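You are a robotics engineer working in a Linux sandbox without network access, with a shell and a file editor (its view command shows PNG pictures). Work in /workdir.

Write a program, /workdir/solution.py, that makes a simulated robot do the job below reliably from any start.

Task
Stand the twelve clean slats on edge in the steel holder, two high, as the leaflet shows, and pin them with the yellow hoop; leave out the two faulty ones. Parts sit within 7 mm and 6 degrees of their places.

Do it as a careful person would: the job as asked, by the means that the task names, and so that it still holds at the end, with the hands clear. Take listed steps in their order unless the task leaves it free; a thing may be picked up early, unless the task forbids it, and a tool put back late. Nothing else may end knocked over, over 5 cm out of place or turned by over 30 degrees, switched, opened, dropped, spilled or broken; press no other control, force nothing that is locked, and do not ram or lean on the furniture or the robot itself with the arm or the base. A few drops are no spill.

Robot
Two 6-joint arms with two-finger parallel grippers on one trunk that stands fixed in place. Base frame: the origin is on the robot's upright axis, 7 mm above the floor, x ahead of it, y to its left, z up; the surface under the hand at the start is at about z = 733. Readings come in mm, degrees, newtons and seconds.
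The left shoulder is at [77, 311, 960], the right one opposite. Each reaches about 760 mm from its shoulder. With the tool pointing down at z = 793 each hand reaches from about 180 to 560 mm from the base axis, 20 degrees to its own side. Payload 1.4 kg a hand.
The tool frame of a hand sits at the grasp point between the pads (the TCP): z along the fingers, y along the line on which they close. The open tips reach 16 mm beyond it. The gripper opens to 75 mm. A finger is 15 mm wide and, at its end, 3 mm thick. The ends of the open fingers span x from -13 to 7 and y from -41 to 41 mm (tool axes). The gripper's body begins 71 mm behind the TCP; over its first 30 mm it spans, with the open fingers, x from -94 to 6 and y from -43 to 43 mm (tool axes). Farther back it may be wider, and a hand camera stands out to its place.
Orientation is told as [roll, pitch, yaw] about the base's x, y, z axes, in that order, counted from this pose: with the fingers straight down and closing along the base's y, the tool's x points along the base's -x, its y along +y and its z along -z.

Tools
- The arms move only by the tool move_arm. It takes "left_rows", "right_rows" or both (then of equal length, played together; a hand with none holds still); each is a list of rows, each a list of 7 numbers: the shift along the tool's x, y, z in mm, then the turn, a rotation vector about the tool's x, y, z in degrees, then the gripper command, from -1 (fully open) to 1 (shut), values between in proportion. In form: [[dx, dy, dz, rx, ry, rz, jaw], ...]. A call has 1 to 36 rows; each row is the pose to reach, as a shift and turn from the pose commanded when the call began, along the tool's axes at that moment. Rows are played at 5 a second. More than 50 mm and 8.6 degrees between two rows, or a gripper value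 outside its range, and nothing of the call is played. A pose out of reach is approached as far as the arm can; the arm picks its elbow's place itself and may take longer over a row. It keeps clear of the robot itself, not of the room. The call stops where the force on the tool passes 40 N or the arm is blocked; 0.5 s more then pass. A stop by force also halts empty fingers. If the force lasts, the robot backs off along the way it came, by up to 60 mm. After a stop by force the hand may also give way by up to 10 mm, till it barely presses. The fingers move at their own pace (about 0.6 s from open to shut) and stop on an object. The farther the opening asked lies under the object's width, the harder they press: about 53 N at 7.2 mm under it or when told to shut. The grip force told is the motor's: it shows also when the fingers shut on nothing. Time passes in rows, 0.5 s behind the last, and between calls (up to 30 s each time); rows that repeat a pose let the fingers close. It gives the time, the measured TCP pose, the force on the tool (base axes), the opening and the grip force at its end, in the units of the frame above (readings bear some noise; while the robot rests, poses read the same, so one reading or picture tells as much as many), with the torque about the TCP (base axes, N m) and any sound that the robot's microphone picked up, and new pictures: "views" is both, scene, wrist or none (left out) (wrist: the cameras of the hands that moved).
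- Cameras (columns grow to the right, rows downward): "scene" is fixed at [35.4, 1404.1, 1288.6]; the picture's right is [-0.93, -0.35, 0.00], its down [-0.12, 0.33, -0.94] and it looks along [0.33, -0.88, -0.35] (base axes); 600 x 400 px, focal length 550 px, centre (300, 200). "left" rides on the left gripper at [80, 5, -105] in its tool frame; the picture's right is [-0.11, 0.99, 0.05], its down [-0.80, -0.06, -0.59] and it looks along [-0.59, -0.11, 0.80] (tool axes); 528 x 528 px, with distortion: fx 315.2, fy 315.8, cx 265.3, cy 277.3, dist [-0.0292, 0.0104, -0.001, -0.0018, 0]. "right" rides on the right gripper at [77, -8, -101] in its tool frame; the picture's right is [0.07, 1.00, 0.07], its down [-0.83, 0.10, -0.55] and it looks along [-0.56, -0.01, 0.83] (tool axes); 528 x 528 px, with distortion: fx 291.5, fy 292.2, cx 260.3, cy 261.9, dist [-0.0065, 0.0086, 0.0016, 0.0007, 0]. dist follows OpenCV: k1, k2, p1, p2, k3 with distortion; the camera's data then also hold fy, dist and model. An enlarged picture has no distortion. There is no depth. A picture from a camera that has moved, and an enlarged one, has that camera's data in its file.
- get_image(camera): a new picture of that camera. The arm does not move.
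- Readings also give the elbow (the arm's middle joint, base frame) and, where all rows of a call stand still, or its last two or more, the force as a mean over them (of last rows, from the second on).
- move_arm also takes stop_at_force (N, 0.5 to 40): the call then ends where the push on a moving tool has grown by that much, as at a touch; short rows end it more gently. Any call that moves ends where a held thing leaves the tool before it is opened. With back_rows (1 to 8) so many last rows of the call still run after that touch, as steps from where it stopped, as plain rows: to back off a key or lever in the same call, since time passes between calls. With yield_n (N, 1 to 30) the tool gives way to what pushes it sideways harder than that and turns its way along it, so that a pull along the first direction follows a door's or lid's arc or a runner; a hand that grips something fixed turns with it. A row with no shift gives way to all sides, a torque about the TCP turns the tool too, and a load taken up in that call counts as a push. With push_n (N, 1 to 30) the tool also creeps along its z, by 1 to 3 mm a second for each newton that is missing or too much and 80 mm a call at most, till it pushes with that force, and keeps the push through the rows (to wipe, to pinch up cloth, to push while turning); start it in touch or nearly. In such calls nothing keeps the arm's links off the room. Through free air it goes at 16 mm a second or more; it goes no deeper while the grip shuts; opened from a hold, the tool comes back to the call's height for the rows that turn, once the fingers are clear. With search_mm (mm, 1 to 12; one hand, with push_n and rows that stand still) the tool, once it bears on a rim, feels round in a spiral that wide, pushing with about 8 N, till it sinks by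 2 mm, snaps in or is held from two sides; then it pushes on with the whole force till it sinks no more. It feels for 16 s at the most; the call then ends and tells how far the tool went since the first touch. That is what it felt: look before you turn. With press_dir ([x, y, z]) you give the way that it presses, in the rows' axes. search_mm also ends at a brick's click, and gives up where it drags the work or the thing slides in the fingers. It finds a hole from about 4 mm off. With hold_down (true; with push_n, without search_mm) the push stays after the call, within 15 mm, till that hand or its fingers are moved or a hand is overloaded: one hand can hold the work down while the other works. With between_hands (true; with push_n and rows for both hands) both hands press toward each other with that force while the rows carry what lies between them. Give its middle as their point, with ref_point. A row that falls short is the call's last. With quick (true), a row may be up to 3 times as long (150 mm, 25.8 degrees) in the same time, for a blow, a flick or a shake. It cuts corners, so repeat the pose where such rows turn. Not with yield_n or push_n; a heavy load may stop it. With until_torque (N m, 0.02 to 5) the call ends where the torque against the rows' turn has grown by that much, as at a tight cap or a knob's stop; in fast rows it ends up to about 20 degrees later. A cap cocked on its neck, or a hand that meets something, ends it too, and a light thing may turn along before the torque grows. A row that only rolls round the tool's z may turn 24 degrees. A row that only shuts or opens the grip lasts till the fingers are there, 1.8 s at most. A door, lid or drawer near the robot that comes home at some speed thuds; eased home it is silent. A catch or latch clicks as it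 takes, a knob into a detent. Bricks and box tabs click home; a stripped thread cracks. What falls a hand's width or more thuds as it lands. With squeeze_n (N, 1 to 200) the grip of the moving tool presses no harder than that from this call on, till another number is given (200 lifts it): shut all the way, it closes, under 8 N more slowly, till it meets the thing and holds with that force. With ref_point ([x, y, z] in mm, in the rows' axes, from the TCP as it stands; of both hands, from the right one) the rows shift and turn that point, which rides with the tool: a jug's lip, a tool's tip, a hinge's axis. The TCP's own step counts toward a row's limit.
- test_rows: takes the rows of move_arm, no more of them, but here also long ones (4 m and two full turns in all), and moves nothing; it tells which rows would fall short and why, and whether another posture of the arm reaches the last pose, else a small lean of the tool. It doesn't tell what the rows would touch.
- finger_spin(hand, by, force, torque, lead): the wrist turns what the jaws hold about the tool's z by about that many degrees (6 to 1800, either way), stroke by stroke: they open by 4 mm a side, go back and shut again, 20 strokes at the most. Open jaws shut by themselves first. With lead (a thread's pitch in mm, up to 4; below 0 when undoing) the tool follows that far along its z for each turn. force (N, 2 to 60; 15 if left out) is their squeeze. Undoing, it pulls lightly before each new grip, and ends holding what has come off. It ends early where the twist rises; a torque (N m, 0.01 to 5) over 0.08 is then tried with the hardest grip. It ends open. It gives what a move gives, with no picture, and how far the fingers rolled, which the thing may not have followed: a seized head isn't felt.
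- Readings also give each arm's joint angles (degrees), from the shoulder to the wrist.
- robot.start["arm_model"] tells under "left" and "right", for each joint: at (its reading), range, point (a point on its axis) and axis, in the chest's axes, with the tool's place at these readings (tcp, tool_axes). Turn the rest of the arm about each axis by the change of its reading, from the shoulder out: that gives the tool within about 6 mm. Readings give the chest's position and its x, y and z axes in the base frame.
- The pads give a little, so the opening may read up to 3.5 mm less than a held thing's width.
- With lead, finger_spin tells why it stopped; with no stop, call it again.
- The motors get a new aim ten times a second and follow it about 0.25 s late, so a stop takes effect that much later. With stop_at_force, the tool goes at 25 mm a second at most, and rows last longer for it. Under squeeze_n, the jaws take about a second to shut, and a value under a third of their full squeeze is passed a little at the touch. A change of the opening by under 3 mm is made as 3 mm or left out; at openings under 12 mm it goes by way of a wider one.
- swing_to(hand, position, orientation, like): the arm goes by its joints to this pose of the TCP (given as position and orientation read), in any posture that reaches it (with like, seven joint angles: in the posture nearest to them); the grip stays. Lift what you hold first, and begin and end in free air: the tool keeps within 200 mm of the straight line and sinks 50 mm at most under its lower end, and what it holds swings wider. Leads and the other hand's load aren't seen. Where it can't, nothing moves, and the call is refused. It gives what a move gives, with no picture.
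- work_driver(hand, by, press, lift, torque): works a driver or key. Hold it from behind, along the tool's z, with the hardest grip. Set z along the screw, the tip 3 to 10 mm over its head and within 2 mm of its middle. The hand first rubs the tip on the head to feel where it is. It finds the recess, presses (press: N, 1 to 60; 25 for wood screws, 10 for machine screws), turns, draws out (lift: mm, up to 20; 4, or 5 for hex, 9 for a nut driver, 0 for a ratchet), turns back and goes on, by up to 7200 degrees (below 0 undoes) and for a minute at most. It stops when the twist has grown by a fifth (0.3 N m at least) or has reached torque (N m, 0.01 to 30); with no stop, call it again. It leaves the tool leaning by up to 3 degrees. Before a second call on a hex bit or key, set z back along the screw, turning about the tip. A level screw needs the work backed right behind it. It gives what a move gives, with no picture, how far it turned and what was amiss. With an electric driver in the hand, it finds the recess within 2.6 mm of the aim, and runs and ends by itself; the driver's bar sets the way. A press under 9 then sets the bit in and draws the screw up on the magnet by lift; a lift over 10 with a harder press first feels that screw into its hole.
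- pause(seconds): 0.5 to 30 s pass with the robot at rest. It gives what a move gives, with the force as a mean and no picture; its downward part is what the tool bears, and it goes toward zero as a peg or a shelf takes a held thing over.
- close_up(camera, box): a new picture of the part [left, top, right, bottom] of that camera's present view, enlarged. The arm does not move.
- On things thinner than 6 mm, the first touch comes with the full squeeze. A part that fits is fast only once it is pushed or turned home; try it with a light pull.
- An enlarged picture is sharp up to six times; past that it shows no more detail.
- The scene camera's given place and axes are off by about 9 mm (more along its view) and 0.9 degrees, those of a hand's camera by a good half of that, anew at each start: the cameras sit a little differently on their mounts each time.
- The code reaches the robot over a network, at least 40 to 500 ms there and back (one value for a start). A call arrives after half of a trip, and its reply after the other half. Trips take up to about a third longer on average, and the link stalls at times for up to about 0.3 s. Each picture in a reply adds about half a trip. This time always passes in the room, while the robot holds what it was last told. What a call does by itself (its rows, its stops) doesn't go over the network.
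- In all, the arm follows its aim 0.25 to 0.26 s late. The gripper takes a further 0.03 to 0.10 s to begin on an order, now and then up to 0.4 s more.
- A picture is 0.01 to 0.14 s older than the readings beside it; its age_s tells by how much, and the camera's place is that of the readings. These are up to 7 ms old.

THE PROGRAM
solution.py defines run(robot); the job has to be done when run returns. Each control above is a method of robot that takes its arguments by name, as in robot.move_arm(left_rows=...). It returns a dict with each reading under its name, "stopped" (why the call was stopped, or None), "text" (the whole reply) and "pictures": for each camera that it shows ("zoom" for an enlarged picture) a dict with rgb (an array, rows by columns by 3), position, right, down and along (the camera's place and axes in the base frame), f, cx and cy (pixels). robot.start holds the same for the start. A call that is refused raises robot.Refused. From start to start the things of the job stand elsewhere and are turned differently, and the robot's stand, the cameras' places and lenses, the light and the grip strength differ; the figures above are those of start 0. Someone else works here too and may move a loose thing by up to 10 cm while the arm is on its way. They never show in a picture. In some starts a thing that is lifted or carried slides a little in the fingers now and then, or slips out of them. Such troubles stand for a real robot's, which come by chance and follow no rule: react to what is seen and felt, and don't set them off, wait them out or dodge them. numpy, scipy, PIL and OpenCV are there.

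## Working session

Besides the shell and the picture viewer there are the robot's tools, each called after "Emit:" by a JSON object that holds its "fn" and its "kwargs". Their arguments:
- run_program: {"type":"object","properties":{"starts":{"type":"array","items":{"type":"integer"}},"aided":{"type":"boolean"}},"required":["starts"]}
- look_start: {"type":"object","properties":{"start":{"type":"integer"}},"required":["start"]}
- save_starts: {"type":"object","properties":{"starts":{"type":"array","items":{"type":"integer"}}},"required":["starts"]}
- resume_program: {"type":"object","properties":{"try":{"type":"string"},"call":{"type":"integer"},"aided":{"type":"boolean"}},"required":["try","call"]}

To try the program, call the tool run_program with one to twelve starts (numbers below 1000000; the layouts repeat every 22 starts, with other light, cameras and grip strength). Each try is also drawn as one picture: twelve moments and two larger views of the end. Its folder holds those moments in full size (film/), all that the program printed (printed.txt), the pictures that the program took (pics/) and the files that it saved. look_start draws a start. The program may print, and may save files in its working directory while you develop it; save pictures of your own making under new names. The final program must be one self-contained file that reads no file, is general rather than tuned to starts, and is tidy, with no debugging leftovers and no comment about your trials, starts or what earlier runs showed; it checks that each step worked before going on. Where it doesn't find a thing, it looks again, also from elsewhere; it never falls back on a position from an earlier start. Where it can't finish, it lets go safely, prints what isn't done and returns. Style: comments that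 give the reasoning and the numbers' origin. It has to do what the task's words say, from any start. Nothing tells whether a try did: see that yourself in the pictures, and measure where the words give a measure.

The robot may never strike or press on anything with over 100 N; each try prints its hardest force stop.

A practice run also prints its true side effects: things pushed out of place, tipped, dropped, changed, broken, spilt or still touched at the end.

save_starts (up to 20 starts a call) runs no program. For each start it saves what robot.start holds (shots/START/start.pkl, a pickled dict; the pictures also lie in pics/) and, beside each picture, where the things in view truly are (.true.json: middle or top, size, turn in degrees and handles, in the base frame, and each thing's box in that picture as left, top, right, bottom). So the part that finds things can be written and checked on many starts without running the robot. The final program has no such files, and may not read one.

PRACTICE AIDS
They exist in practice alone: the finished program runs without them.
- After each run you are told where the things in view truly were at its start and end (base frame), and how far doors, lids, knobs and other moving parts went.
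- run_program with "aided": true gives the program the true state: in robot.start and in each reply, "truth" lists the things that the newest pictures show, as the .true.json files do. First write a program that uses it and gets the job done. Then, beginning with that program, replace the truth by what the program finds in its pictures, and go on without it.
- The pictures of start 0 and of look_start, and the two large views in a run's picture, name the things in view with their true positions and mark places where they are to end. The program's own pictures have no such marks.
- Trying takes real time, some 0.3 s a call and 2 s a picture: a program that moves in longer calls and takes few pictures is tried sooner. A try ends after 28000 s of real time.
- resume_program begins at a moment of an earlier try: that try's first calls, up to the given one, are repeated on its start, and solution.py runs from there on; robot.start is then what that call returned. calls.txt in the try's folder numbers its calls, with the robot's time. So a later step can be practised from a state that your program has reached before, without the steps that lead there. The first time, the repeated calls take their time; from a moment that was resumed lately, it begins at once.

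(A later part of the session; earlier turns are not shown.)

```bash
cd /workdir && cat src/a_base.py src/b_arm.py
```

```text
"""Stand twelve slats on edge in the steel holder, two high, and pin them with the hoop.

The leaflet's order: a slat at the posts, five beside it, six on top, all with their ends at the
stop; then the hoop into the holes beside the row.

1. Survey. The hand cameras photograph the bench. One fit to the slats' edges gives the things'
   places and the errors of the arms' readings. The slats' colour tells the two faulty ones.
2. Slats. Each is picked up, handed to the other hand on edge, measured in the fingers, stood in
   the holder, looked at and pushed home. One that lies too far off is raked nearer first.
3. Hoop. One hand carries it while the other's camera measures its legs against the holes.

A step that fails raises Trouble: the hands are emptied, everything is looked at again, and the
job goes on from what is seen.
"""
from contextlib import suppress
from copy import copy

import cv2
import numpy as np
from numpy.linalg import inv, norm
from scipy import ndimage
from scipy.spatial.transform import Rotation

DEG = np.pi / 180
X, Y, Z = 0, 1, 2
CHANCE = np.random.default_rng(0)


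# ---------------------------------------------------------------------------
# Poses are 4 x 4 matrices in mm; most helpers also take stacks of them.
# ---------------------------------------------------------------------------

def shift(x=0.0, y=0.0, z=0.0):
    xyz = np.stack(np.broadcast_arrays(x, y, z), -1)
    pose = np.zeros(xyz.shape[:-1] + (4, 4)) + np.eye(4)
    pose[..., :3, 3] = xyz
    return pose


def turn(axis, angle):
    pose = np.zeros(np.shape(angle) + (4, 4)) + np.eye(4)
    i, j = (axis + 1) % 3, (axis + 2) % 3
    pose[..., i, i] = pose[..., j, j] = np.cos(angle)
    pose[..., j, i] = np.sin(angle)
    pose[..., i, j] = -np.sin(angle)
    return pose


def to_pose(step):
    """The pose of a step [dx, dy, dz, rotation vector]."""
    step = np.asarray(step, float)
    pose = shift(*step.T[:3])
    pose[..., :3, :3] = Rotation.from_rotvec(step[..., 3:]).as_matrix()
    return pose


def to_step(pose):
    return np.concatenate([pose[..., :3, 3], Rotation.from_matrix(pose[..., :3, :3]).as_rotvec()], -1)


def apply(pose, points):
    """Points given in the frame `pose`, told in the frame that `pose` is given in."""
    points = np.asarray(points, float)
    if points.ndim == 1:
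        return pose[..., :3, :3] @ points + pose[..., :3, 3]
    return points @ np.swapaxes(pose[..., :3, :3], -1, -2) + pose[..., None, :3, 3]


def unit(vectors):
    return vectors / (norm(vectors, axis=-1, keepdims=True) + 1e-12)


def grid(*axes):
    """All combinations of the given values, one flat array for each axis."""
    return [a.ravel() for a in np.meshgrid(*[np.asarray(a, float) for a in axes], indexing="ij")]


def spread(mm, degrees):
    """Six sizes for the parts of a step, from one or three of each kind."""
    return np.r_[np.ones(3) * mm, np.ones(3) * np.multiply(degrees, DEG)]


DOWN = np.diag([-1.0, 1.0, -1.0, 1.0])      # the tool at roll = pitch = yaw = 0


def tool_pose(position, orientation):
    roll, pitch, yaw = np.multiply(orientation, DEG)
    return shift(*position) @ turn(Z, yaw) @ turn(Y, pitch) @ turn(X, roll) @ DOWN


class Trouble(Exception):
    """A step didn't work; the text says what was seen or felt."""


class NoWay(Trouble):
    """No move was found, and none was made."""


class Crowded(Trouble):
    """The robot cut a move short to keep its arms apart."""


# ---------------------------------------------------------------------------
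# The arms
# ---------------------------------------------------------------------------

# robot.start["arm_model"], turned back to "upper arm upright, the rest straight ahead":
# the step to each joint from the one before, and its axis.
LINKS = [((0, 0, 0), Z), ((20, 0, 41), Y), ((0, 0, 264), Y), ((245, 0, 60), Y), ((74, 0, 0), Z), ((0, 0, 0), X)]
WRIST_TO_TOOL = shift(166.3, 0, -44) @ turn(Y, 90 * DEG)
LIMITS = np.array([[-148, -88, -88, -88, -88, -118], [148, 118, 85, 88, 88, 118]]) * DEG
STRAIGHT = -np.arctan2(245, 60)             # the elbow's angle with the arm stretched

# How this type of arm yields, from comparing readings with camera poses. Gravity's torque is
# reckoned from rough link masses (link, kg, centre); only its shape matters.
MASSES = [(1, 1.3, (0, 0, 130)), (2, 1.0, (125, 0, 55)), (3, 0.45, (60, 0, 35)), (4, 0.4, (0, 0, 0)),
          (5, 0.7, (85, 0, 0))]
FLEX = np.array([0, 0.04, 0.04, 0.26, 0.44, 0]) * DEG               # bending for each N m
WEIGHT_PLAY = np.array([0, 0, 0, 0.16, 0.13, 0]) * DEG              # gear play that weight takes up
DRAG_PLAY = np.array([0.16, 0.04, 0.02, 0.02, 0.05, 0.05]) * DEG    # gear play that motion takes up
FRICTION = np.array([0.22, 0.52, 0.48, 0.38, 0.33, 0.33]) * DEG     # a motor trails its aim by this
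MOST_BIAS = np.array([1.5, 1.5, 1.5, 3, 3, 3]) * DEG                # and rests off it by no more than this
STIFFNESS = np.array([80, 80, 80, 12, 12, 12]) * 1e3                # of the motors, N mm / rad


def chain(base, q):
    """The frames of the six links and of the tool."""
    frames, pose = [], base
    for i, (step, axis) in enumerate(LINKS):
        pose = pose @ shift(*step) @ turn(axis, q[..., i])
        frames.append(pose)
    return frames + [pose @ WRIST_TO_TOOL]


def unchain(base, tool):
    """The joint angles (elbow up) of a tool pose, and whether the links span that far."""
    wrist = inv(base) @ tool @ inv(WRIST_TO_TOOL)
    x, y, z = np.moveaxis(wrist[..., :3, 3], -1, 0)
    q1 = np.arctan2(y, x)
    local = turn(Z, -q1) @ wrist
    dip = np.arctan2(-local[..., 2, 0], local[..., 0, 0])
    q5 = np.arcsin(np.clip(local[..., 1, 0], -1, 1))
    q6 = np.arctan2(-local[..., 1, 2], local[..., 1, 1])
    shoulder, upper, fore, hand = (LINKS[i][0] for i in (1, 2, 3, 4))
    out = np.hypot(x, y) - shoulder[X] - hand[X] * np.cos(dip)
    up = z - shoulder[Z] + hand[X] * np.sin(dip)
    a, b = norm(upper), norm(fore)
    cosine = (out ** 2 + up ** 2 - a * a - b * b) / (2 * a * b)
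    bend = np.arccos(np.clip(cosine, -1, 1))
    q2 = np.arctan2(out, up) - np.arctan2(b * np.sin(bend), a + b * np.cos(bend))
    q3 = bend + STRAIGHT
    # Under 20 degrees of bend the elbow's angle swings wildly for a small shift of the tool.
    return np.stack([q1, q2, q3, dip - q2 - q3, q5, q6], -1), bend > 20 * DEG


def joint_steps(frames, point):
    """For each joint, how `point` shifts and the hand turns for a radian of it."""
    axes = np.array([frame[:3, axis] for frame, (_, axis) in zip(frames, LINKS)])
    origins = np.array([frame[:3, 3] for frame in frames[:6]])
    return np.c_[np.cross(axes, point - origins), axes]


class Arm:
    """One arm. `motors` are the angles as read, `q` the links' true angles."""

    def __init__(self, name, start):
        self.name = name
        self.side = 1 if name == "left" else -1
        self.told_base = shift(60, 300 * self.side, 919)
        self.errors = np.zeros((3, 6))      # of the joints' zeros, the arm's foot, the camera's mount
        self.lag = np.zeros(6)              # where the links stand in DRAG_PLAY
        self.heading = np.zeros(6)          # -1 to 1: the way each joint went last
        self.bias = np.zeros(6)             # the middle of each motor's dead band
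        self.whim = 0.0                     # how much chance goes into its choices: some, after a mishap
        self.jaw = -1.0
        self.held = None                    # the thing in the fingers,
        self.in_hand = None                 # and its pose in the tool's frame
        self.read(start)
        self.command, self.anchored = self.told_tool, False
        self.told_mount = inv(self.told_tool) @ camera_pose(start["pictures"][name])

    def read(self, reply):
        self.told_tool = tool_pose(reply[self.name + "_position"], reply[self.name + "_orientation"])
        self.motors = unchain(self.told_base, self.told_tool)[0]
        self.opening = reply[self.name + "_opening"]

    @property
    def base(self):
        return self.told_base @ to_pose(self.errors[1])

    @property
    def mount(self):
        return self.told_mount @ to_pose(self.errors[2])

    @property
    def q(self):
        q = self.motors + self.errors[0]
        return q + self.sag(q) + self.lag

    @property
    def tool(self):
        return self.tool_at(self.q)

    def tool_at(self, q):
        return chain(self.base, q)[-1]

    def sag(self, q):
        frames = chain(self.told_base, q)
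        torque = np.zeros(q.shape)
        for link, mass, centre in MASSES:
            for j in range(1, link + 1):
                lever = apply(frames[link], centre) - frames[j][..., :3, 3]
                moment = np.cross(lever, [0, 0, -9.81e-3 * mass])
                torque[..., j] += (moment * frames[j][..., :3, LINKS[j][1]]).sum(-1)
        return FLEX * torque + WEIGHT_PLAY * np.tanh(torque / 0.1)

    def droop(self, q):
        """How far the motors give way under what the hand holds."""
        if not self.held:
            return np.zeros(6)
        frames = chain(self.base, q)
        lever = joint_steps(frames, apply(frames[-1], self.in_hand[:3, 3]))[:, Z]
        return lever * self.held.weight * self.held.scale ** 3 / STIFFNESS

    def solve(self, tool):
        """The angles for true tool poses, and the degrees left to the nearest joint limit."""
        q, spans = unchain(self.base, tool)
        motors = q - self.errors[0]
        room = np.minimum(motors - LIMITS[0], LIMITS[1] - motors).min(-1) / DEG
        return q, np.where(spans, room, -90.0)

    def aims(self, path, force):
        """The motors' aims that take the links along `path` and make the tips push with `force`.

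        Each aim leads by the joint's friction and play in the way that the joint is going, and by its load.
        """
        lead = np.zeros(path.shape)
        for i, step in enumerate(np.diff(path, axis=0, prepend=[self.q])):
            self.heading = np.clip(self.heading + step / (0.12 * DEG), -1, 1)
            self.lag = np.clip(self.lag - 2 * step, -DRAG_PLAY, DRAG_PLAY)
            lead[i] = self.bias + FRICTION * self.heading - self.lag + self.droop(path[i])
            if force is not None:
                frames = chain(self.base, path[i])
                lead[i] += joint_steps(frames, apply(frames[-1], (0, 0, 10)))[:, :3] @ force / STIFFNESS
        low, high = LIMITS[0] + 0.5 * DEG, LIMITS[1] - 0.5 * DEG
        low[2] = STRAIGHT + 10 * DEG
        return np.clip(path - self.errors[0] - self.sag(path) + lead, low, high)


def pace(paths, mm, degrees):
    """Cut joint paths that run together into equal rows of at most `mm` and `degrees`."""
    fine = np.linspace(0, 1, 121)
    effort = np.full(len(fine) - 1, 1e-6)

    def at(path, where):
        return np.stack([np.interp(where, np.linspace(0, 1, len(path)), joint) for joint in path.T], -1)

    for arm, path in paths.items():
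        tools = arm.tool_at(at(path, fine))
        steps = to_step(inv(tools[:-1]) @ tools[1:])
        effort = np.maximum(effort, norm(steps[:, :3], axis=1) / mm)
        effort = np.maximum(effort, norm(steps[:, 3:], axis=1) / (degrees * DEG))
    effort = np.r_[0, np.cumsum(effort)]
    marks = np.linspace(0, effort[-1], int(np.ceil(effort[-1])) + 1)
    if len(marks) > 3:                      # ease in and out with half rows
        marks = np.r_[0, (marks[1:] + marks[:-1]) / 2, marks[-1]]
    return {arm: at(path, np.interp(marks[1:], effort, fine)) for arm, path in paths.items()}


class Rig:
    """The robot, with moves told as true joint angles or tool poses."""

    def __init__(self, robot):
        self.robot = robot
        self.reply = robot.start
        self.mishaps = Trouble, robot.Refused
        self.arms = self.left, self.right = Arm("left", robot.start), Arm("right", robot.start)

    def other(self, arm):
        return self.right if arm is self.left else self.left

    def call(self, tool, **arguments):
        self.reply = getattr(self.robot, tool)(**arguments)
        for arm in self.arms:
            arm.read(self.reply)
        return self.reply

    def anchor(self, arm):
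        """Rows count from the commanded pose, which isn't told; swing_to sets it outright."""
        position, orientation, angles = (list(self.reply[f"{arm.name}_{what}"])
                                         for what in ("position", "orientation", "joint angles"))
        arm.command = tool_pose(position, orientation)
        arm.anchored = False                # if refused, the reading is the best guess, a few mm off
        with suppress(self.robot.Refused):
            self.call("swing_to", hand=arm.name, position=position, orientation=orientation, like=angles)
            arm.anchored = True

    def follow(self, paths, mm=36.0, force=None, touching=False):
        """Play joint paths from where the arms stand, `mm` to a row (the limits are 50 mm and
        8.6 degrees; the rest is left for the aims' lead)."""
        for arm in paths:
            if not arm.anchored:
                self.anchor(arm)
        paths = pace({arm: np.vstack([arm.q, path]) for arm, path in paths.items()}, mm, min(5.5, mm / 2))
        before = {arm: arm.motors for arm in paths}
        aims = {arm: arm.aims(path, force) for arm, path in paths.items()}
        self.play({arm: chain(arm.told_base, aim)[-1] for arm, aim in aims.items()})
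        if force is None and not touching:
            for arm, aim in aims.items():
                # A joint that has moved freely rests at the edge of its dead band.
                moved = (arm.motors - before[arm]) * arm.heading > 0.25 * DEG
                middle = aim[-1] - arm.motors - FRICTION * arm.heading - arm.droop(arm.q)
                arm.bias = np.clip(arm.bias + np.where(moved, 0.6, 0.35) * (middle - arm.bias), -MOST_BIAS, MOST_BIAS)

    def play(self, commands):
        """Send commanded tool poses as rows, halving any that are too long."""
        commands = {arm: np.concatenate([[arm.command], poses]) for arm, poses in commands.items()}
        while True:
            steps = {arm: to_step(inv(poses[:-1]) @ poses[1:]) for arm, poses in commands.items()}
            long = np.nonzero(np.any([(norm(s[:, :3], axis=1) > 49) | (norm(s[:, 3:], axis=1) > 8.4 * DEG)
                                      for s in steps.values()], 0))[0]
            if not len(long):
                break
            commands = {arm: np.insert(poses, long + 1, poses[long] @ to_pose(steps[arm][long] / 2), 0)
                        for arm, poses in commands.items()}
        for first in range(1, max(map(len, commands.values())), 36):
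            rows = {}
            for arm, poses in commands.items():
                part = poses[first:first + 36]
                rows[arm.name + "_rows"] = [[*step.tolist(), float(arm.jaw)]
                                            for step in to_step(inv(arm.command) @ part) / spread(1, 1)]
                arm.command = part[-1]
            reply = self.call("move_arm", **rows)
            if reply["stopped"] or "approached as far as" in reply["text"]:
                for arm in self.arms if reply["stopped"] else commands:
                    arm.anchored = False
                if "meet the other arm" in reply["text"] and not reply["stopped"]:
                    raise Crowded("the arms came too near each other")
                raise Trouble(f"a move ended early: {reply['stopped'] or 'out of reach'}")

    def line(self, arm, *tools, mm=20.0, **how):
        """Take the tool straight to a pose, or through several."""
        poses = np.concatenate([start @ to_pose(np.linspace(0, 1, 9)[1:, None] * to_step(inv(start) @ end))
                                for start, end in zip((arm.tool, *tools), tools)])
        path, room = arm.solve(poses)
        if -90 < room[-1] < -2 or norm(arm.tool_at(path[-1])[:3, 3] - poses[-1, :3, 3]) > 3:
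            raise Trouble(f"the {arm.name} hand can't reach {poses[-1, :3, 3].round()}")
        self.follow({arm: path}, mm, **how)

    def settle(self, arm, tool, within=1.5, axes=np.eye(4), tries=6, point=(0, 0, 0)):
        """Correct till a `point` of the tool is `within` mm (one value or three, along `axes`) of its place."""
        for _ in range(tries):
            miss = axes[:3, :3].T @ (apply(arm.tool, point) - apply(tool, point))
            if (abs(miss) < within).all() and norm(to_step(inv(tool) @ arm.tool)[3:]) < 0.8 * DEG:
                return
            self.line(arm, tool)

    def set_jaw(self, arm, opening):
        arm.jaw = np.clip(1 - opening / 37.5, -1, 1)

    def grip(self, arm, opening):
        """Move only the fingers. Three rows cover the half second that they may take to begin."""
        self.set_jaw(arm, opening)
        if arm.anchored:
            with suppress(Trouble):         # an arm that bears on something may be denied its own pose
                return self.play({arm: np.array([arm.command] * 3)})
        self.anchor(arm)
        self.play({arm: np.array([arm.command] * 3)})

    def look(self, arm, around=None):
        """A picture from the hand's camera, enlarged to the points `around` if there are any."""
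        if around is None:
            return View(arm, self.robot.get_image(camera=arm.name)["pictures"][arm.name])
        lens = self.robot.start["pictures"][arm.name]
        local = apply(inv(arm.tool @ arm.mount), around)
        pixels = lens["f"] * local[:, :2] / local[:, 2:] + [lens["cx"], lens["cy"]]
        size = min(lens["rgb"].shape[:2])
        half = np.clip(np.ptp(pixels, axis=0).max() / 2 + 12, size / 10, size / 2)
        middle = np.clip((pixels.min(0) + pixels.max(0)) / 2, half, size - half)
        box = [int(v) for v in (*(middle - half), *(middle + half))]
        return View(arm, self.robot.close_up(camera=arm.name, box=box)["pictures"]["zoom"])
```

```bash
cd /workdir && cat src/i_hoop.py src/j_job.py
```

```text
# ---------------------------------------------------------------------------
# The hoop: its legs have 1.5 mm of play in the holes, and their round ends find in from about 3 mm
# ---------------------------------------------------------------------------

HOLE_DEPTH = 24.5
HOOP_POINTS = np.stack(grid((-98, 98), (-12, 12), (-172, -150, -80, 5)), -1)       # to have in view


class Pinner(Raker):

    def hoop_place(self, lift, x=0.0, y=0.0):
        """The upright hoop with its legs' ends `lift` mm over the holes."""
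        return self.scene.holder.pose @ shift(x, y, (BEARER_Z + LEG_LENGTH) * self.scene.scale + lift)

    def over_stack(self):
        """Where the legs clear the posts by 35 mm, on their way down the stack's open side."""
        return 105 * self.scene.scale + 35, -38, -25

    def legs_ends(self, pose):
        """Where the legs of a hoop at `pose` end, counted from the holes' mouths."""
        k = self.scene.scale
        return apply(inv(self.scene.holder.pose) @ pose, (0, 0, -LEG_LENGTH * k)) - [0, 0, BEARER_Z * k]

    def measure_hoop(self, eye):
        """Find the hoop near where it should be, in two enlarged views some 60 degrees apart."""
        scene, hoop, views = self.scene, self.scene.hoop, []
        points = apply(hoop.pose, HOOP_POINTS * hoop.scale)
        directions = [(-1, 0.6 * eye.side, 0.8), (0.1, eye.side, 0.8)]
        for direction in sorted(directions, key=lambda way: (hoop.middle - eye.tool[:3, 3]) @ unit(np.array(way))):
            self.view_from(eye, points, direction, 270, scene.obstacles(hoop), unlike=views)
            views.append(self.look(eye, points))
        hand = hand_boxes(self.other(eye))
        if self.other(eye).held:
            for view in views:
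                scene.register(view, scene.obstacles(scene.holder) + hand)
        screens = scene.obstacles(hoop) + hand
        x, y, roll, pitch = grid(*[np.arange(-16, 17, 4)] * 2, *[np.arange(-13.5, 14, 1.5) * DEG] * 2)
        seen = search(hoop, views, hoop.pose @ shift(x, y) @ turn(Y, pitch) @ turn(X, roll), screens, 3)
        fit(seen, views, spread(4, 3), (5, 3), screens)
        # The long legs outweigh the bar and their own ends, which alone tell the height: seek that apart.
        seen = search(seen, views, seen.pose @ shift(z=np.arange(-28, 29)), screens, 3)
        if agreement(fit(seen, views, spread(4, 3), (3, 2), screens), 60) < 0.5:
            return False
        hoop.pose = seen.pose
        return True

    def hoop_grips(self, arm):
        """Grips on the sleeve, from any side of it, with which the arm reaches the holes too."""
        scene = self.scene
        flip, along, pitch, roll = grid((0, np.pi), (0, -20), np.arange(0, 61, 5) * DEG, np.arange(-100, 101, 5) * DEG)
        pose = scene.hoop.pose @ turn(Z, flip)
        # Deep between the fingers, since the sleeve creeps outward; if it lies on the bench, as deep as they get.
        grip = turn(X, roll) @ shift(along) @ turn(Y, -pitch) @ DOWN @ shift(z=6)
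        lowest = apply(pose @ grip, corners((-6, -15, TIP_Z), (7, 15, TIP_Z)))[..., Z].min(1)
        back = np.maximum(scene.bench_z + 1 - lowest, 0) / np.cos(pitch)
        grip = grip @ shift(z=-back)
        options = Options(pose=pose, tool=pose @ grip, cost=pitch ** 2 + roll ** 2 + abs(along) / 100 + back / 3)
        stations = (pose, shift(z=120) @ pose, self.hoop_place(*self.over_stack()), self.hoop_place(-25, 0, -25))
        options = options.in_reach(arm, *[station @ grip for station in stations], options.tool @ shift(z=-50))
        balls = lower_balls(arm, options.q, 40)
        return options[(gap(balls, scene.obstacles(scene.hoop) + TRUNK) > 5) & (gap(balls, scene.bench()) > 0)
                       & (gap(balls[:, CAMERA], scene.hoop.boxes() + scene.bench()) > 8)].best()

    def take_hoop(self):
        """The left hand is the first choice: that leaves the holder's open side to the right camera."""
        hoop = self.scene.hoop
        ways = {arm: self.hoop_grips(arm) for arm in self.arms}
        arm = min(self.arms, key=lambda arm: ways[arm].cost.min(initial=np.inf) - 2 * arm.side)
        if not len(ways[arm]):
            raise Trouble("no hand gets at the hoop")
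        way = ways[arm][0]
        self.set_jaw(arm, 40)
        self.travel(arm, way.tool @ shift(z=-50))
        self.settle(arm, way.tool, (3, 1.5, 2), way.tool, 4)
        self.shut_on(arm, 2 * SLEEVE_RADIUS)
        arm.held, arm.in_hand = hoop, inv(arm.tool) @ way.pose
        arm.in_hand[Y, 3] = 0
        self.line(arm, shift(z=70) @ way.tool, mm=8, touching=True)
        return arm

    def bring_hoop(self, arm):
        """Over the posts and the stack, then down the stack's open side."""
        grip = inv(arm.in_hand)
        self.travel(arm, self.hoop_place(*self.over_stack()) @ grip)
        self.line(arm, self.hoop_place(100, 0, -25) @ grip, self.hoop_place(22, 0, -14) @ grip)

    def lower_hoop(self, arm, x, y):
        """Try the legs at one spot with about 3 N; pressed harder on the rim, the hoop would fold over."""
        grip, ends = inv(arm.in_hand), apply(arm.in_hand, (0, 0, -LEG_LENGTH * self.scene.scale))
        for lift in (11, 9, 7, 5, 3.5):     # in small steps, so that no joint has to turn back
            self.line(arm, self.hoop_place(lift, x, y) @ grip)
        self.settle(arm, self.hoop_place(2.5, x, y) @ grip, (1.2, 1.2, 3), self.scene.holder.pose, 4, ends)
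        for lift, stir in ((-1, 0), (-5, 0), (-8, 4), (-11, 7)):
            ring = [self.hoop_place(lift, x + stir * np.cos(a), y + stir * np.sin(a)) for a in np.arange(0, 6.3, 0.9)]
            self.line(arm, *np.array(ring + [self.hoop_place(lift, x, y)]) @ grip, mm=3, touching=True)
            if self.legs_ends(arm.tool @ arm.in_hand)[Z] < -5:
                self.line(arm, self.hoop_place(-HOLE_DEPTH - 6) @ grip, mm=4, touching=True)
                return self.legs_ends(arm.tool @ arm.in_hand)[Z] < -14
        return False

    def insert_hoop(self, arm):
        """Look, try and look again, till the legs are seen to be in. Later tries feel round the holes."""
        hoop = arm.held
        for x, y in ((0, 0), (0, 0), (-2, 0), (0, 2), (2, 0), (0, -2), (-3, 2), (3, 2), (3, -2), (-3, -2)):
            for _ in range(3):
                self.settle(arm, self.hoop_place(14, 0, -3) @ inv(arm.in_hand), 3)
                if self.measure_held_hoop(arm) < 6:
                    break
            if self.lower_hoop(arm, x, y):
                self.measure_held_hoop(arm)
                *aside, lift = self.legs_ends(hoop.pose)
                if norm(aside) < 12 and lift < -12:
                    return
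            self.line(arm, shift(z=14 - self.legs_ends(arm.tool @ arm.in_hand)[Z]) @ arm.tool, mm=8, touching=True)
        raise Trouble("the hoop's legs don't go into the holes")

    def measure_held_hoop(self, arm):
        """Find how the hoop hangs in the fingers. Gives how far its legs' ends were off."""
        hoop = arm.held
        hoop.pose = expected = arm.tool @ arm.in_hand
        if not self.measure_hoop(self.other(arm)):
            raise Trouble("the hoop in the hand can't be made out")
        arm.in_hand = inv(arm.tool) @ hoop.pose
        return norm(self.legs_ends(hoop.pose) - self.legs_ends(expected))

    def release_hoop(self, arm):
        """Leave it leaning on the slats, by 2 degrees; the other way, the holes' play would allow 8."""
        depth = self.legs_ends(arm.held.pose)[Z] - 3
        self.line(arm, self.hoop_place(depth, 0, 5) @ turn(X, -2 * DEG) @ inv(arm.in_hand), mm=3,
                  force=self.scene.holder.pose[:3, Y])
        arm.held.pose = self.hoop_place(-HOLE_DEPTH * self.scene.scale, 0, 4) @ turn(X, -1.5 * DEG)
        self.grip(arm, 40)
        arm.held = None
        self.line(arm, arm.tool @ shift(z=-50), mm=12)

    def pinned(self):
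        """Only in the holes can the legs end this low this near to them: the bearers are 28 mm wide."""
        hoop = self.scene.hoop
        if not hoop or any(arm.held is hoop for arm in self.arms):
            return False
        *aside, lift = self.legs_ends(hoop.pose)
        return norm(aside) < 12 and lift < 5 - HOLE_DEPTH * hoop.scale and hoop.pose[Z, Z] > np.cos(4 * DEG)

    def check_hoop(self):
        hoop = self.scene.hoop
        if not (hoop and self.measure_hoop(self.left if self.legs_ends(hoop.pose)[Y] > 100 else self.right)):
            self.scene.hoop = None
            raise Trouble("the hoop isn't where it was")

    def pin(self):
        self.check_hoop()
        if not self.pinned():
            arm = self.take_hoop()
            self.bring_hoop(arm)
            self.insert_hoop(arm)
            self.release_hoop(arm)
            self.check_hoop()
        if not self.pinned():
            raise Trouble("the hoop doesn't stand upright in its holes")


# ---------------------------------------------------------------------------
# The job
# ---------------------------------------------------------------------------

class Job(Pinner):

    def choose(self):
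        """The arm that picks, the slat, and how to pick it up and place it; or None after raking one nearer.

        Each hand fills the three places of a layer that are nearer to it, with slats from the other side.
        """
        scene, index = self.scene, len(self.scene.stack)
        clean = [slat for slat in scene.loose if slat not in scene.faulty()]
        fallen = [slat for slat in clean if not slat.lying]
        givers = self.arms[::-1] if index % 6 < 3 else self.arms
        for giver, slats in ([(giver, fallen) for giver in givers]
                             + [(giver, [slat for slat in clean if self.aside(slat, giver) > 0]) for giver in givers]
                             + [(giver, [slat for slat in clean if self.aside(slat, giver) < 0]) for giver in givers]):
            taker, ways = self.other(giver), []
            places = self.place_options(taker, index) if slats else []
            for slat in slats if len(places) else []:
                if slat.on_edge:
                    picks = self.edge_options(taker, slat, places)
                    ways += [(taker, slat, picks[0], places[picks.place[0]])] if len(picks) else []
                elif pair := self.pair_up(giver, self.pick_options(giver, slat, slat.pose), places):
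                    ways.append((giver, slat, *pair))
            if ways:        # near ones first: that clears the bench under the way of the others
                return min(ways, key=lambda way: way[2].cost + way[3].cost + self.aside(way[1], giver) / 100)
            for slat in sorted(slats, key=lambda slat: norm(slat.middle - giver.base[:3, 3])):
                if slat.lying and len(places) and self.bring_nearer(giver, slat, places):
                    return None
        raise Trouble("no clean slat is within reach")

    def aside(self, slat, arm):
        """How far a slat lies to that arm's side of the stack."""
        return (apply(inv(self.scene.holder.pose), slat.middle)[Y] - 80) * arm.side

    def add_slat(self):
        for _ in range(15):
            chosen = self.choose()
            if chosen:
                arm, slat, pick, place = chosen
                on_edge = slat.on_edge
                self.pick(arm, slat, pick)
                if not on_edge:
                    self.hand_over(arm, place.grip)
                    arm = self.other(arm)
                self.place(arm, place)
                return self.true_up(len(self.scene.stack) - 1)
        raise Trouble("raking brings no slat within reach")

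    def out_of_place(self):
        """The faulty slats that had to make way and aren't back yet."""
        return [slat for slat, home in self.scene.borrowed.items() if slat in self.scene.faulty()
                and (norm(slat.middle - home[:3, 3]) > 25 or abs(slat.pose[:3, X] @ home[:3, X]) < np.cos(15 * DEG))]

    def put_back(self):
        for slat in self.out_of_place()[::-1]:
            home = self.scene.borrowed[slat]
            arm = min(self.arms, key=lambda arm: norm(arm.base[:3, 3] - home[:3, 3]))
            if slat not in self.scene.loose or not self.shift_slat(arm, slat, [home, home @ turn(Z, np.pi)]):
                raise Trouble("a faulty slat can't be carried back")
        if self.out_of_place():
            raise Trouble("a faulty slat isn't back in its place")

    def put_down(self, arm):
        """Lay what a hand holds on the nearest bare bench, on whichever side of it suits the grip."""
        scene, thing = self.scene, arm.held
        sides = np.array([90, 270] if thing is scene.hoop else [0, 90, 180, 270]) * DEG
        x, y, yaw, roll, lift = grid(np.arange(-120, 121, 40), np.arange(-600, 761, 40), np.arange(0, 360, 20) * DEG,
                                     sides, (0, 10, 20))
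        height = abs(turn(X, roll)[:, Z, :3]) @ thing.shape[0][1] * scene.scale
        pose = scene.holder.pose @ shift(x, y, height + lift) @ turn(Z, yaw) @ turn(X, roll)
        tool = pose @ inv(arm.in_hand)
        options = Options(pose=pose, tool=tool, cost=norm((tool - arm.tool)[:, :3, 3], axis=1) / 200 + lift / 2)
        options = options.in_reach(arm, tool, shift(z=50) @ tool, tool @ shift(z=-40))
        balls = moved(options.pose, thing.balls * scene.scale)
        homes = [box for home in scene.borrowed.values() for box in Slat(home, scene.scale).boxes()]
        room = gap(balls, scene.obstacles(thing) + scene.unsurveyed() + homes)
        options.cost += 5 * lack(room, 60) + abs(options.q - arm.q).max(1) / (90 * DEG)
        options = options[(room > 12) & scene.on_bench(balls)].best(600)
        balls = lower_balls(arm, options.q, arm.opening + 14)
        options = options[(gap(balls, scene.obstacles(thing) + TRUNK) > 8) & (gap(balls, scene.bench()) > 0)]
        if not len(options):
            raise Trouble("there is no bare bench within reach")
        self.travel(arm, shift(z=50) @ options.tool[0])
        self.line(arm, shift(z=-3) @ options.tool[0], mm=8, touching=True)

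    def let_go(self, arm):
        """Open the fingers if they are shut on something, and draw back from whatever is near."""
        if arm.jaw == 1 and arm.opening > 5:
            self.grip(arm, arm.opening + 10)
        if arm.held and arm.held is not self.other(arm).held:
            self.scene.lose(arm.held)
        arm.held = None
        back, up = grid((45, 20, 0), (45, 20, 0))
        tools = shift(z=up) @ arm.tool @ shift(z=-back)
        options = Options(tool=tools, cost=-back / 100).in_reach(arm, tools)
        if len(options):
            options.cost -= np.minimum(self.clearance(arm, options.q), 2 * MARGIN) / 10
            self.line(arm, options.best().tool[0], mm=12, touching=True)

    def clear_hands(self):
        """Get both hands empty and out of the way, whatever they were at."""
        for arm in self.arms:
            if not arm.held or arm.opening < 5 or arm.held is self.other(arm).held:
                with suppress(*self.mishaps):
                    self.let_go(arm)
        for arm in sorted(self.arms, key=lambda arm: bool(arm.held)):
            if arm.held:
                self.put_down(arm)
                self.let_go(arm)
            with suppress(*self.mishaps):
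                self.park(arm)
        for arm in self.arms:
            self.park(arm)

    def recover(self):
        """After a mishap, see how everything stands now."""
        scene = self.scene
        self.clear_hands()
        if not scene.surveyed:
            return
        if scene.astray and len(scene.stack) < 12:
            # A slat that slipped out over the holder may have landed on edge by its place.
            slat = scene.astray.pop()
            slat.pose, slat.lying = self.slot(len(scene.stack)) @ ON_EDGE, False
            scene.stack.append(slat)
        while scene.stack and self.inspect(len(scene.stack) - 1) is None:
            scene.lose(scene.stack[-1])
        self.look_again()
        if not scene.hoop or any(not slat.lying for slat in scene.astray):
            raise Trouble("something that has fallen can't be found, and may lie in the hands' way")
        if scene.stack:
            self.true_up(len(scene.stack) - 1)

    def persist(self, step, done):
        """Repeat a step till `done`. After a mishap, look again and vary the way; give up after five in a row."""
        mishaps = 0
        while mishaps < 5:
            try:
                if mishaps:
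                    self.recover()
                if done():
                    return True
                step()
                mishaps = 0
            except self.mishaps as mishap:
                print("Mishap:", mishap)
                mishaps += 1
            for arm in self.arms:
                arm.whim = 0.4 * mishaps
        return False

    def work(self):
        if self.persist(self.survey, lambda: self.scene.surveyed):
            if self.persist(self.add_slat, lambda: len(self.scene.stack) == 12):
                with suppress(*self.mishaps):
                    self.true_up(5)         # work on the upper row may have loosened the lower one
                self.persist(self.pin, self.pinned)
            self.persist(self.put_back, lambda: not self.out_of_place())

    def undone(self):
        checks = ((len(self.scene.stack) < 12, f"only {len(self.scene.stack)} of the 12 slats stand in the holder"),
                  (not self.pinned(), "the hoop doesn't pin them"),
                  (self.out_of_place(), "a faulty slat isn't back in its place"),
                  (any(arm.held for arm in self.arms), "a hand found nowhere to lay down what it holds"))
        return [text for failed, text in checks if failed]


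def run(robot):
    job = Job(robot)
    job.work()
    for _ in range(3):
        with suppress(*job.mishaps):
            job.clear_hands()
            break
    print("Not done: " + "; ".join(job.undone()) if job.undone() else "Done: twelve slats stand in the holder, pinned.")
```

```bash
cd /workdir && cat src/e_paths.py src/f_look.py
```

```text
# ---------------------------------------------------------------------------
# Keeping clear: the arms are balls (x, y, z, radius), everything else is boxes
# ---------------------------------------------------------------------------

LINK_BALLS = {1: np.array([(0, 0, z, 38) for z in np.linspace(0, 264, 7)]),
              2: np.array([(x, 0, 60, 34) for x in np.linspace(40, 245, 6)]),
              3: np.array([(35, 0, 45, 30), (74, 0, 60, 42)])}
BODY_BALLS = np.array([(x, y, -80, 11) for x, y in zip(*grid(np.linspace(-85, -2, 5), np.linspace(-34, 34, 4)))]
                      + [(-44, 0, z, 31) for z in (-115, -145, -175)] + [(x, 0, -121, 8) for x in (5, 25, 45, 60)])
CAMERA = slice(-1, None)                    # of an empty hand's balls, the last is its camera
TRUNK = placed(np.eye(4), [((-60, -455, 790), (163, 455, 856)), ((-35, -35, 850), (35, 35, 1600)),
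                           ((15, 255, 850), (105, 345, 930)), ((15, -345, 850), (105, -255, 930))])
MARGIN = 16.0                               # on the way: the tool cuts corners and sags by up to 10 mm


def finger_balls(opening):
    balls = []
    for z in (14.5, 11, 7, 2, -4, -11, -20, -31, -44, -58):
        least, thick = (np.interp(-z, -FINGER[:, 0], FINGER[:, i]) for i in (1, 2))
        for x, side in zip(*grid(np.linspace(least + thick / 2, 7 - thick / 2, 3 + (z < -10)), (-1, 1))):
            balls.append((x, side * (opening + thick) / 2, z, thick / 2))
    return np.array(balls)


def moved(pose, balls):
    points = apply(pose, balls[:, :3])
    return np.concatenate([points, np.broadcast_to(balls[:, 3:], points.shape[:-1] + (1,))], -1)


def hand_balls(arm, opening=None):
    camera = [*apply(arm.told_mount, (0, 0, -14)), 23]
    return np.vstack([finger_balls(arm.opening if opening is None else opening), BODY_BALLS, camera])


def arm_balls(arm, q, opening=None, load=True):
    frames = chain(arm.base, q)
    parts = [moved(frames[link], balls) for link, balls in LINK_BALLS.items()]
    parts.append(moved(frames[-1], hand_balls(arm, opening)))
    if load and arm.held:
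        parts.append(moved(frames[-1] @ arm.in_hand, arm.held.balls * arm.held.scale))
    return np.concatenate(parts, -2)


def hand_boxes(arm):
    """The hand as a screen before the other camera."""
    half = arm.opening / 2
    boxes = [((x, -half - thick, z), (8, half + thick, front))
             for front, (z, x, thick) in zip(FINGER[:, 0], FINGER[1:])]
    return placed(arm.tool, boxes + [((-94, -43, -200), (8, 43, -70))])


def gap(balls, boxes):
    """The least distance between each set of balls and the boxes."""
    return (distance(balls[..., :3], boxes) - balls[..., 3]).min(-1)


def gap_between(a, b):
    """The least distance between two sets of balls."""
    p, q = a[..., :3], np.swapaxes(b[..., :3], -1, -2)
    squares = (p ** 2).sum(-1, keepdims=True) + (q ** 2).sum(-2, keepdims=True) - 2 * p @ q
    return (np.sqrt(abs(squares)) - a[..., 3:] - b[..., None, :, 3]).min((-1, -2))


def lack(value, wanted):
    """A cost: 0 where `value` is as large as wanted, growing to 1 where it is zero."""
    return np.maximum(1 - value / wanted, 0) ** 2


class Options:
    """Ways to do a step, as arrays of equal length; indexing picks among them."""

    def __init__(self, **arrays):
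        vars(self).update(arrays)

    def __len__(self):
        return len(self.cost)

    def __getitem__(self, index):
        return Options(**{name: values[index] for name, values in vars(self).items()})

    def best(self, count=None):
        return self[np.argsort(self.cost)[:count]]

    def in_reach(self, arm, *tools):
        """The options whose tool poses the arm reaches, with the joint angles of the first as `q`."""
        solved = [arm.solve(tool) for tool in tools]
        room = np.min([room for _, room in solved], 0)
        bend = np.min([q[:, 2] for q, _ in solved], 0) - STRAIGHT
        self.q, self.cost = solved[0][0], self.cost + 2 * lack(room, 8) + 5 * lack(bend, 60 * DEG)
        self.cost += arm.whim * CHANCE.random(len(self))
        return self[room > 2]


class Mover(Rig):
    """The robot, finding its way among the things of the scene."""

    def __init__(self, robot):
        super().__init__(robot)
        self.scene = Scene()

    def clearance(self, arm, q, opening=None, alone=False):
        """How far the arm and its load would be from everything else (if `alone`, but the other arm)."""
        upper_arm, rest = np.split(arm_balls(arm, q, opening), [len(LINK_BALLS[1])], -2)
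        hand = rest[..., len(LINK_BALLS[2]):, :]
        boxes = self.scene.obstacles(arm.held) + self.scene.bench() + self.scene.unsurveyed() + TRUNK
        least = np.minimum(gap(rest, boxes), gap_between(upper_arm, hand))
        return least if alone else np.minimum(least, self.apart(arm, q, self.other(arm).q, opening))

    def apart(self, arm, q, other_q, opening=None):
        """The room between the arms. The robot itself keeps them up to 30 mm off each other's links."""
        both = arm_balls(arm, q, opening), arm_balls(self.other(arm), other_q)
        for balls in both:
            balls[..., :len(LINK_BALLS[1]) + len(LINK_BALLS[2]), 3] += 18
            balls[..., :sum(map(len, LINK_BALLS.values())), 3] += 12
        return gap_between(*both)

    def route(self, arm, goal, margin):
        """A joint path to `goal` that keeps `margin` mm clear, as far as its ends allow: straight if
        that will do, else by way of two poses over its ends, else by way of any two. Or None."""
        ends, opening = np.array([arm.q, goal]), max(arm.opening, 37.5 * (1 - arm.jaw))
        at_ends = self.clearance(arm, ends, opening) - 2
        rises = sorted(zip(*grid(*[(0, 40, 90, 150, 220)] * 2)), key=sum)
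        lean_back = np.array([0, -1, 0.2, 0.5, 0, 0]) / 400         # raises the hand by about a mm
        detours = [detour for rise in rises for detour in (arm.solve(shift(z=rise) @ arm.tool_at(ends))[0],
                                                           ends + np.outer(rise, lean_back))]
        scatter = np.random.default_rng(0).normal(size=(4, len(detours), 2, 6)) * [1, 1, 1, 2, 2, 3] * DEG
        detours += [detour for size, changes in zip((3, 6, 11, 18), scatter) for detour in detours + size * changes]
        for detour in detours:
            stations = np.vstack([ends[0], np.clip(detour, *(LIMITS + arm.errors[0])), goal])
            stations[1:3, 2] = np.maximum(stations[1:3, 2], np.minimum(ends[:, 2], STRAIGHT + 35 * DEG))
            path = pace({arm: stations}, 12, 3)[arm]
            steps = np.arange(len(path))
            wanted = np.minimum(at_ends[0] + (steps + 1) * margin / 24, at_ends[1] + steps[::-1] * margin / 24)
            if all((self.clearance(arm, path[some], opening) > np.minimum(wanted[some], margin)).all()
                   for some in (steps[::6], steps)):
                return path
        return None

    def travel(self, arm, tool, make_way=True):
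        """Go to a pose through free air. The other arm makes way if it must and has nothing to hold."""
        goal, other = arm.solve(tool)[0], self.other(arm)
        if make_way and not other.held:
            if self.apart(arm, goal, other.q) > 2 * MARGIN:
                with suppress(NoWay, Crowded):
                    return self.travel(arm, tool, False)
            self.park(other)
        for margin in (1.5 * MARGIN, 0.7 * MARGIN):
            path = self.route(arm, goal, margin)
            if path is not None:
                return self.follow({arm: path})
        raise NoWay(f"the {arm.name} arm finds no clear way")

    def park(self, arm):
        self.travel(arm, tool_pose((300, 380 * arm.side, 1020), (0, -15, 0)), make_way=False)

    def view_from(self, arm, points, direction, away, screens=(), other_tool=None, unlike=()):
        """Take a camera to where it sees `points`, from about `direction` and about `away` mm off, from
        another side than the views `unlike`, and leaving room for the other hand to go on to `other_tool`."""
        other = self.other(arm)
        other_q = other.q if other_tool is None else other.solve(other_tool)[0]
        bearing, rise, far, spin = grid(np.arange(0, 360, 15) * DEG, np.arange(15, 90, 12) * DEG,
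                                        (0.85, 1, 1.3, 1.7), np.arange(0, 360, 20) * DEG)
        eyes = shift(*points.mean(0)) @ turn(Z, bearing) @ turn(Y, -90 * DEG - rise) @ shift(z=-far * away)
        # The camera's free band lies 15 degrees ahead of the tool's z; beyond it come the fingers.
        tools = eyes @ turn(Z, spin) @ inv(shift(*arm.mount[:3, 3]) @ turn(Y, -15 * DEG))
        askew = np.arccos(np.clip(-eyes[:, :3, Z] @ unit(np.array(direction)), -1, 1))
        options = Options(tool=tools, eye=eyes[:, None, :3, 3], cost=askew / (30 * DEG) + 2 * abs(np.log(far)))
        for view in unlike:
            options.cost += 10 * lack(norm(eyes[:, :3, Z] + unit(view.eye - points.mean(0)), axis=1), 0.9)
        options = options.in_reach(arm, tools)
        options.cost += abs(options.q - arm.q).max(1) / (150 * DEG)
        options = options.best(900)
        self.set_jaw(arm, 75)
        lens = View(arm, self.robot.start["pictures"][arm.name], arm.told_mount)
        seen = lens.sees(lens.project(apply(arm.tool @ inv(options.tool), points))[0])
        seen &= ~hidden(options.eye, points + 0 * options.eye, [*screens, *hand_boxes(other)])
        options.cost -= 8 * seen.mean(1)
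        options, tries = options.best(), 0
        for first in range(0, len(options), 30):
            some = options[first:first + 30]
            clear = np.minimum(self.clearance(arm, some.q, 75), self.apart(arm, some.q, other_q, 75)) > 2 * MARGIN
            if clear.any() and tries < 5:
                tries += 1
                with suppress(NoWay):
                    return self.travel(arm, some.tool[clear][0])
        raise NoWay(f"the {arm.name} camera finds no place to look from")


# ---------------------------------------------------------------------------
# Looking round
# ---------------------------------------------------------------------------

# Poses of the left tool (the right one's are mirrored), high over the bench. They turn the wrist
# every way, so that its errors can be told apart: first over the arm's own side, then over the
# bench's end and its middle.
OWN_SIDE = [(350, 350, 1040, 0, -15, 0), (440, 350, 1020, 0, -20, 0), (380, 300, 990, 15, -25, 45),
            (270, 450, 990, -40, 20, 70), (240, 300, 1010, -40, 0, 90), (420, 485, 980, 5, -15, -55),
            (465, 410, 980, 10, -25, -80), (400, 380, 1000, 45, 25, -70), (260, 260, 1050, 30, -20, -95)]
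FARTHER = [(220, 530, 1010, 20, 40, -35), (350, 580, 1060, 15, 35, -60), (480, 620, 1010, 35, 15, -60),
           (425, 120, 1000, 45, 25, -70), (360, 0, 1010, 0, -28, -65), (380, 80, 1010, 0, -20, -15),
           (250, -50, 980, -5, -30, 0), (370, -50, 1000, -30, 25, 35), (340, 40, 1000, -45, 25, 55)]
SLIDE = spread((12, 0.4, 6), (0.3, 8, 0.3))     # how a thing can move between the pads, in the tool's axes


def calibrate_alone(arms, views):
    """Find one arm's errors roughly, with the slats on its side as the pattern. Gives what it saw."""
    scene = Scene()
    for count, view in enumerate(views, 1):
        view.locate()
        view.mask_hand(8)
        if len(scene.loose) < 3:
            # A camera 6 degrees off draws the slats askew, so take them on trust and square them up.
            scene.loose += scene.find_slats([view], sure=0)
            scene.adjust(arms, [view], (14, 10, 7, 5, 3))
            scene.loose = []
        else:
            scene.align(view, 7 if count < 8 else 3)
            scene.adjust(arms, views[:count], (6, 3))
        if count < 3 or len(scene.loose) < 6:
            scene.loose += scene.find_slats([view], sure=0.7)
            scene.adjust(arms, views[:count], (5, 3))
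    return scene


class Surveyor(Mover):

    def take_views(self, arm, poses):
        """Pictures from these poses; after a mishap, from somewhat different ones."""
        views, scatter = [], arm.whim * CHANCE.uniform(-1, 1, np.shape(poses)) * [15, 25, 0, 4, 4, 8]
        self.set_jaw(arm, 75)
        for x, y, z, roll, pitch, yaw in poses + scatter:
            with suppress(NoWay, Crowded):
                self.travel(arm, tool_pose((x, y * arm.side, z), (roll * arm.side, pitch, yaw * arm.side)))
                views.append(self.look(arm))
        self.park(arm)
        return views

    def survey(self):
        """Calibrate both arms and find the slats, the holder and the hoop."""
        scene, views = Scene(), []
        self.scene = scene
        self.park(self.right)
        for arm in self.arms:
            arm.errors = np.zeros((3, 6))
            own = self.take_views(arm, OWN_SIDE)
            seen = calibrate_alone(self.arms, own)
            scene.loose += [slat for slat in seen.loose if slat.middle[Y] * arm.side > 0]
            scene.bench_z, scene.scale = seen.bench_z, seen.scale
            views += own
        if len(scene.loose) < 4:
            raise Trouble("too few slats show to calibrate the arms by")
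        scene.adjust(self.arms, views, (6, 6, 4, 3))
        for arm in self.arms:
            for view in self.take_views(arm, FARTHER):
                scene.align(view, 2)
                views.append(view)
        scene.adjust(self.arms, views, (6, 4, 3))
        for view in views:
            view.mask_hand()
        scene.find_hoop(views)
        scene.find_holder(views)
        scene.loose = []
        scene.loose = scene.find_slats(views)[:14]
        if not (scene.holder and scene.hoop and len(scene.loose) >= 12):
            raise Trouble(f"the survey shows {len(scene.loose)} slats, {'the' if scene.holder else 'no'} holder "
                          f"and {'the' if scene.hoop else 'no'} hoop")
        scene.adjust(self.arms, views, (3, 2, 2))
        for slat in scene.loose:
            slat.flaw = flaw(slat, views, scene.fixtures())
        scene.surveyed = True
        if scene.missing():
            self.look_again()

    def look_again(self):
        """Bring the things' places up to date, looking from more places while any is missing."""
        scene, views = self.scene, []
        for poses in (OWN_SIDE, FARTHER):
            for arm in self.arms:
                self.park(self.other(arm))
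                views += self.take_views(arm, poses)
            scene.update_slats(views)
            if scene.hoop and not scene.missing():
                return
        scene.hoop = scene.hoop or scene.find_fallen_hoop(views)
        while scene.missing() and (slat := scene.find_fallen_slat(views)):
            scene.admit(slat, views)

    def sight(self, arm, slat):
        """Check from just above that a slat is still there. Gives the shift from where it was to where
        it shows now: the readings of a nearly straight arm are up to 25 mm further off."""
        view, screens = self.look(arm), self.scene.obstacles(slat)
        x, y, z = grid(np.arange(-108, 109, 6), np.arange(-27, 28, 3), (-5, 0, 5))
        seen = search(slat, [view], slat.pose @ shift(x, y, z), screens, doubt=(abs(x) + abs(y) + abs(z)) / 20)
        found = fit(seen, [view], spread((3, 5, 3), (0.2, 0.2, 1)), (5, 3, 2), screens)
        if agreement(found) < 0.55 or norm(seen.middle - slat.middle) > 32:
            self.scene.lose(slat)
            raise Trouble("the slat isn't where it was")
        return shift(*seen.middle - slat.middle)

    def measure_held(self, arm, views):
        """Find how the held thing sits between the pads now: it may have slid."""
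        thing, screens = arm.held, self.scene.obstacles(arm.held) + hand_boxes(arm)
        freedom = (SLIDE.reshape(2, 3) @ arm.in_hand[:3, :3] ** 2).ravel()
        thing.pose = arm.tool @ arm.in_hand
        x, z, pitch = grid(np.arange(-32, 33, 4), np.arange(-6, 13, 3), np.arange(-24, 25, 1.5) * DEG)
        slid = arm.tool @ shift(x, 0, z) @ turn(Y, pitch) @ arm.in_hand
        score = sum(contrast(Edges(view, thing, screens), slid, 2.5) for view in views) - abs(x) / 20
        results = []
        for doubt, thing.pose in ((0, thing.pose), (3.5, slid[np.argmax(score)])):
            found = fit(thing, views, freedom, (5, 3, 2), screens)
            results.append((sum(edges.agree().sum() for edges in found) - doubt, agreement(found), thing.pose))
        _, share, thing.pose = max(results, key=lambda result: result[0])
        if share < 0.35:
            thing.pose = arm.tool @ arm.in_hand
            return False
        arm.in_hand = inv(arm.tool) @ thing.pose
        return True
```

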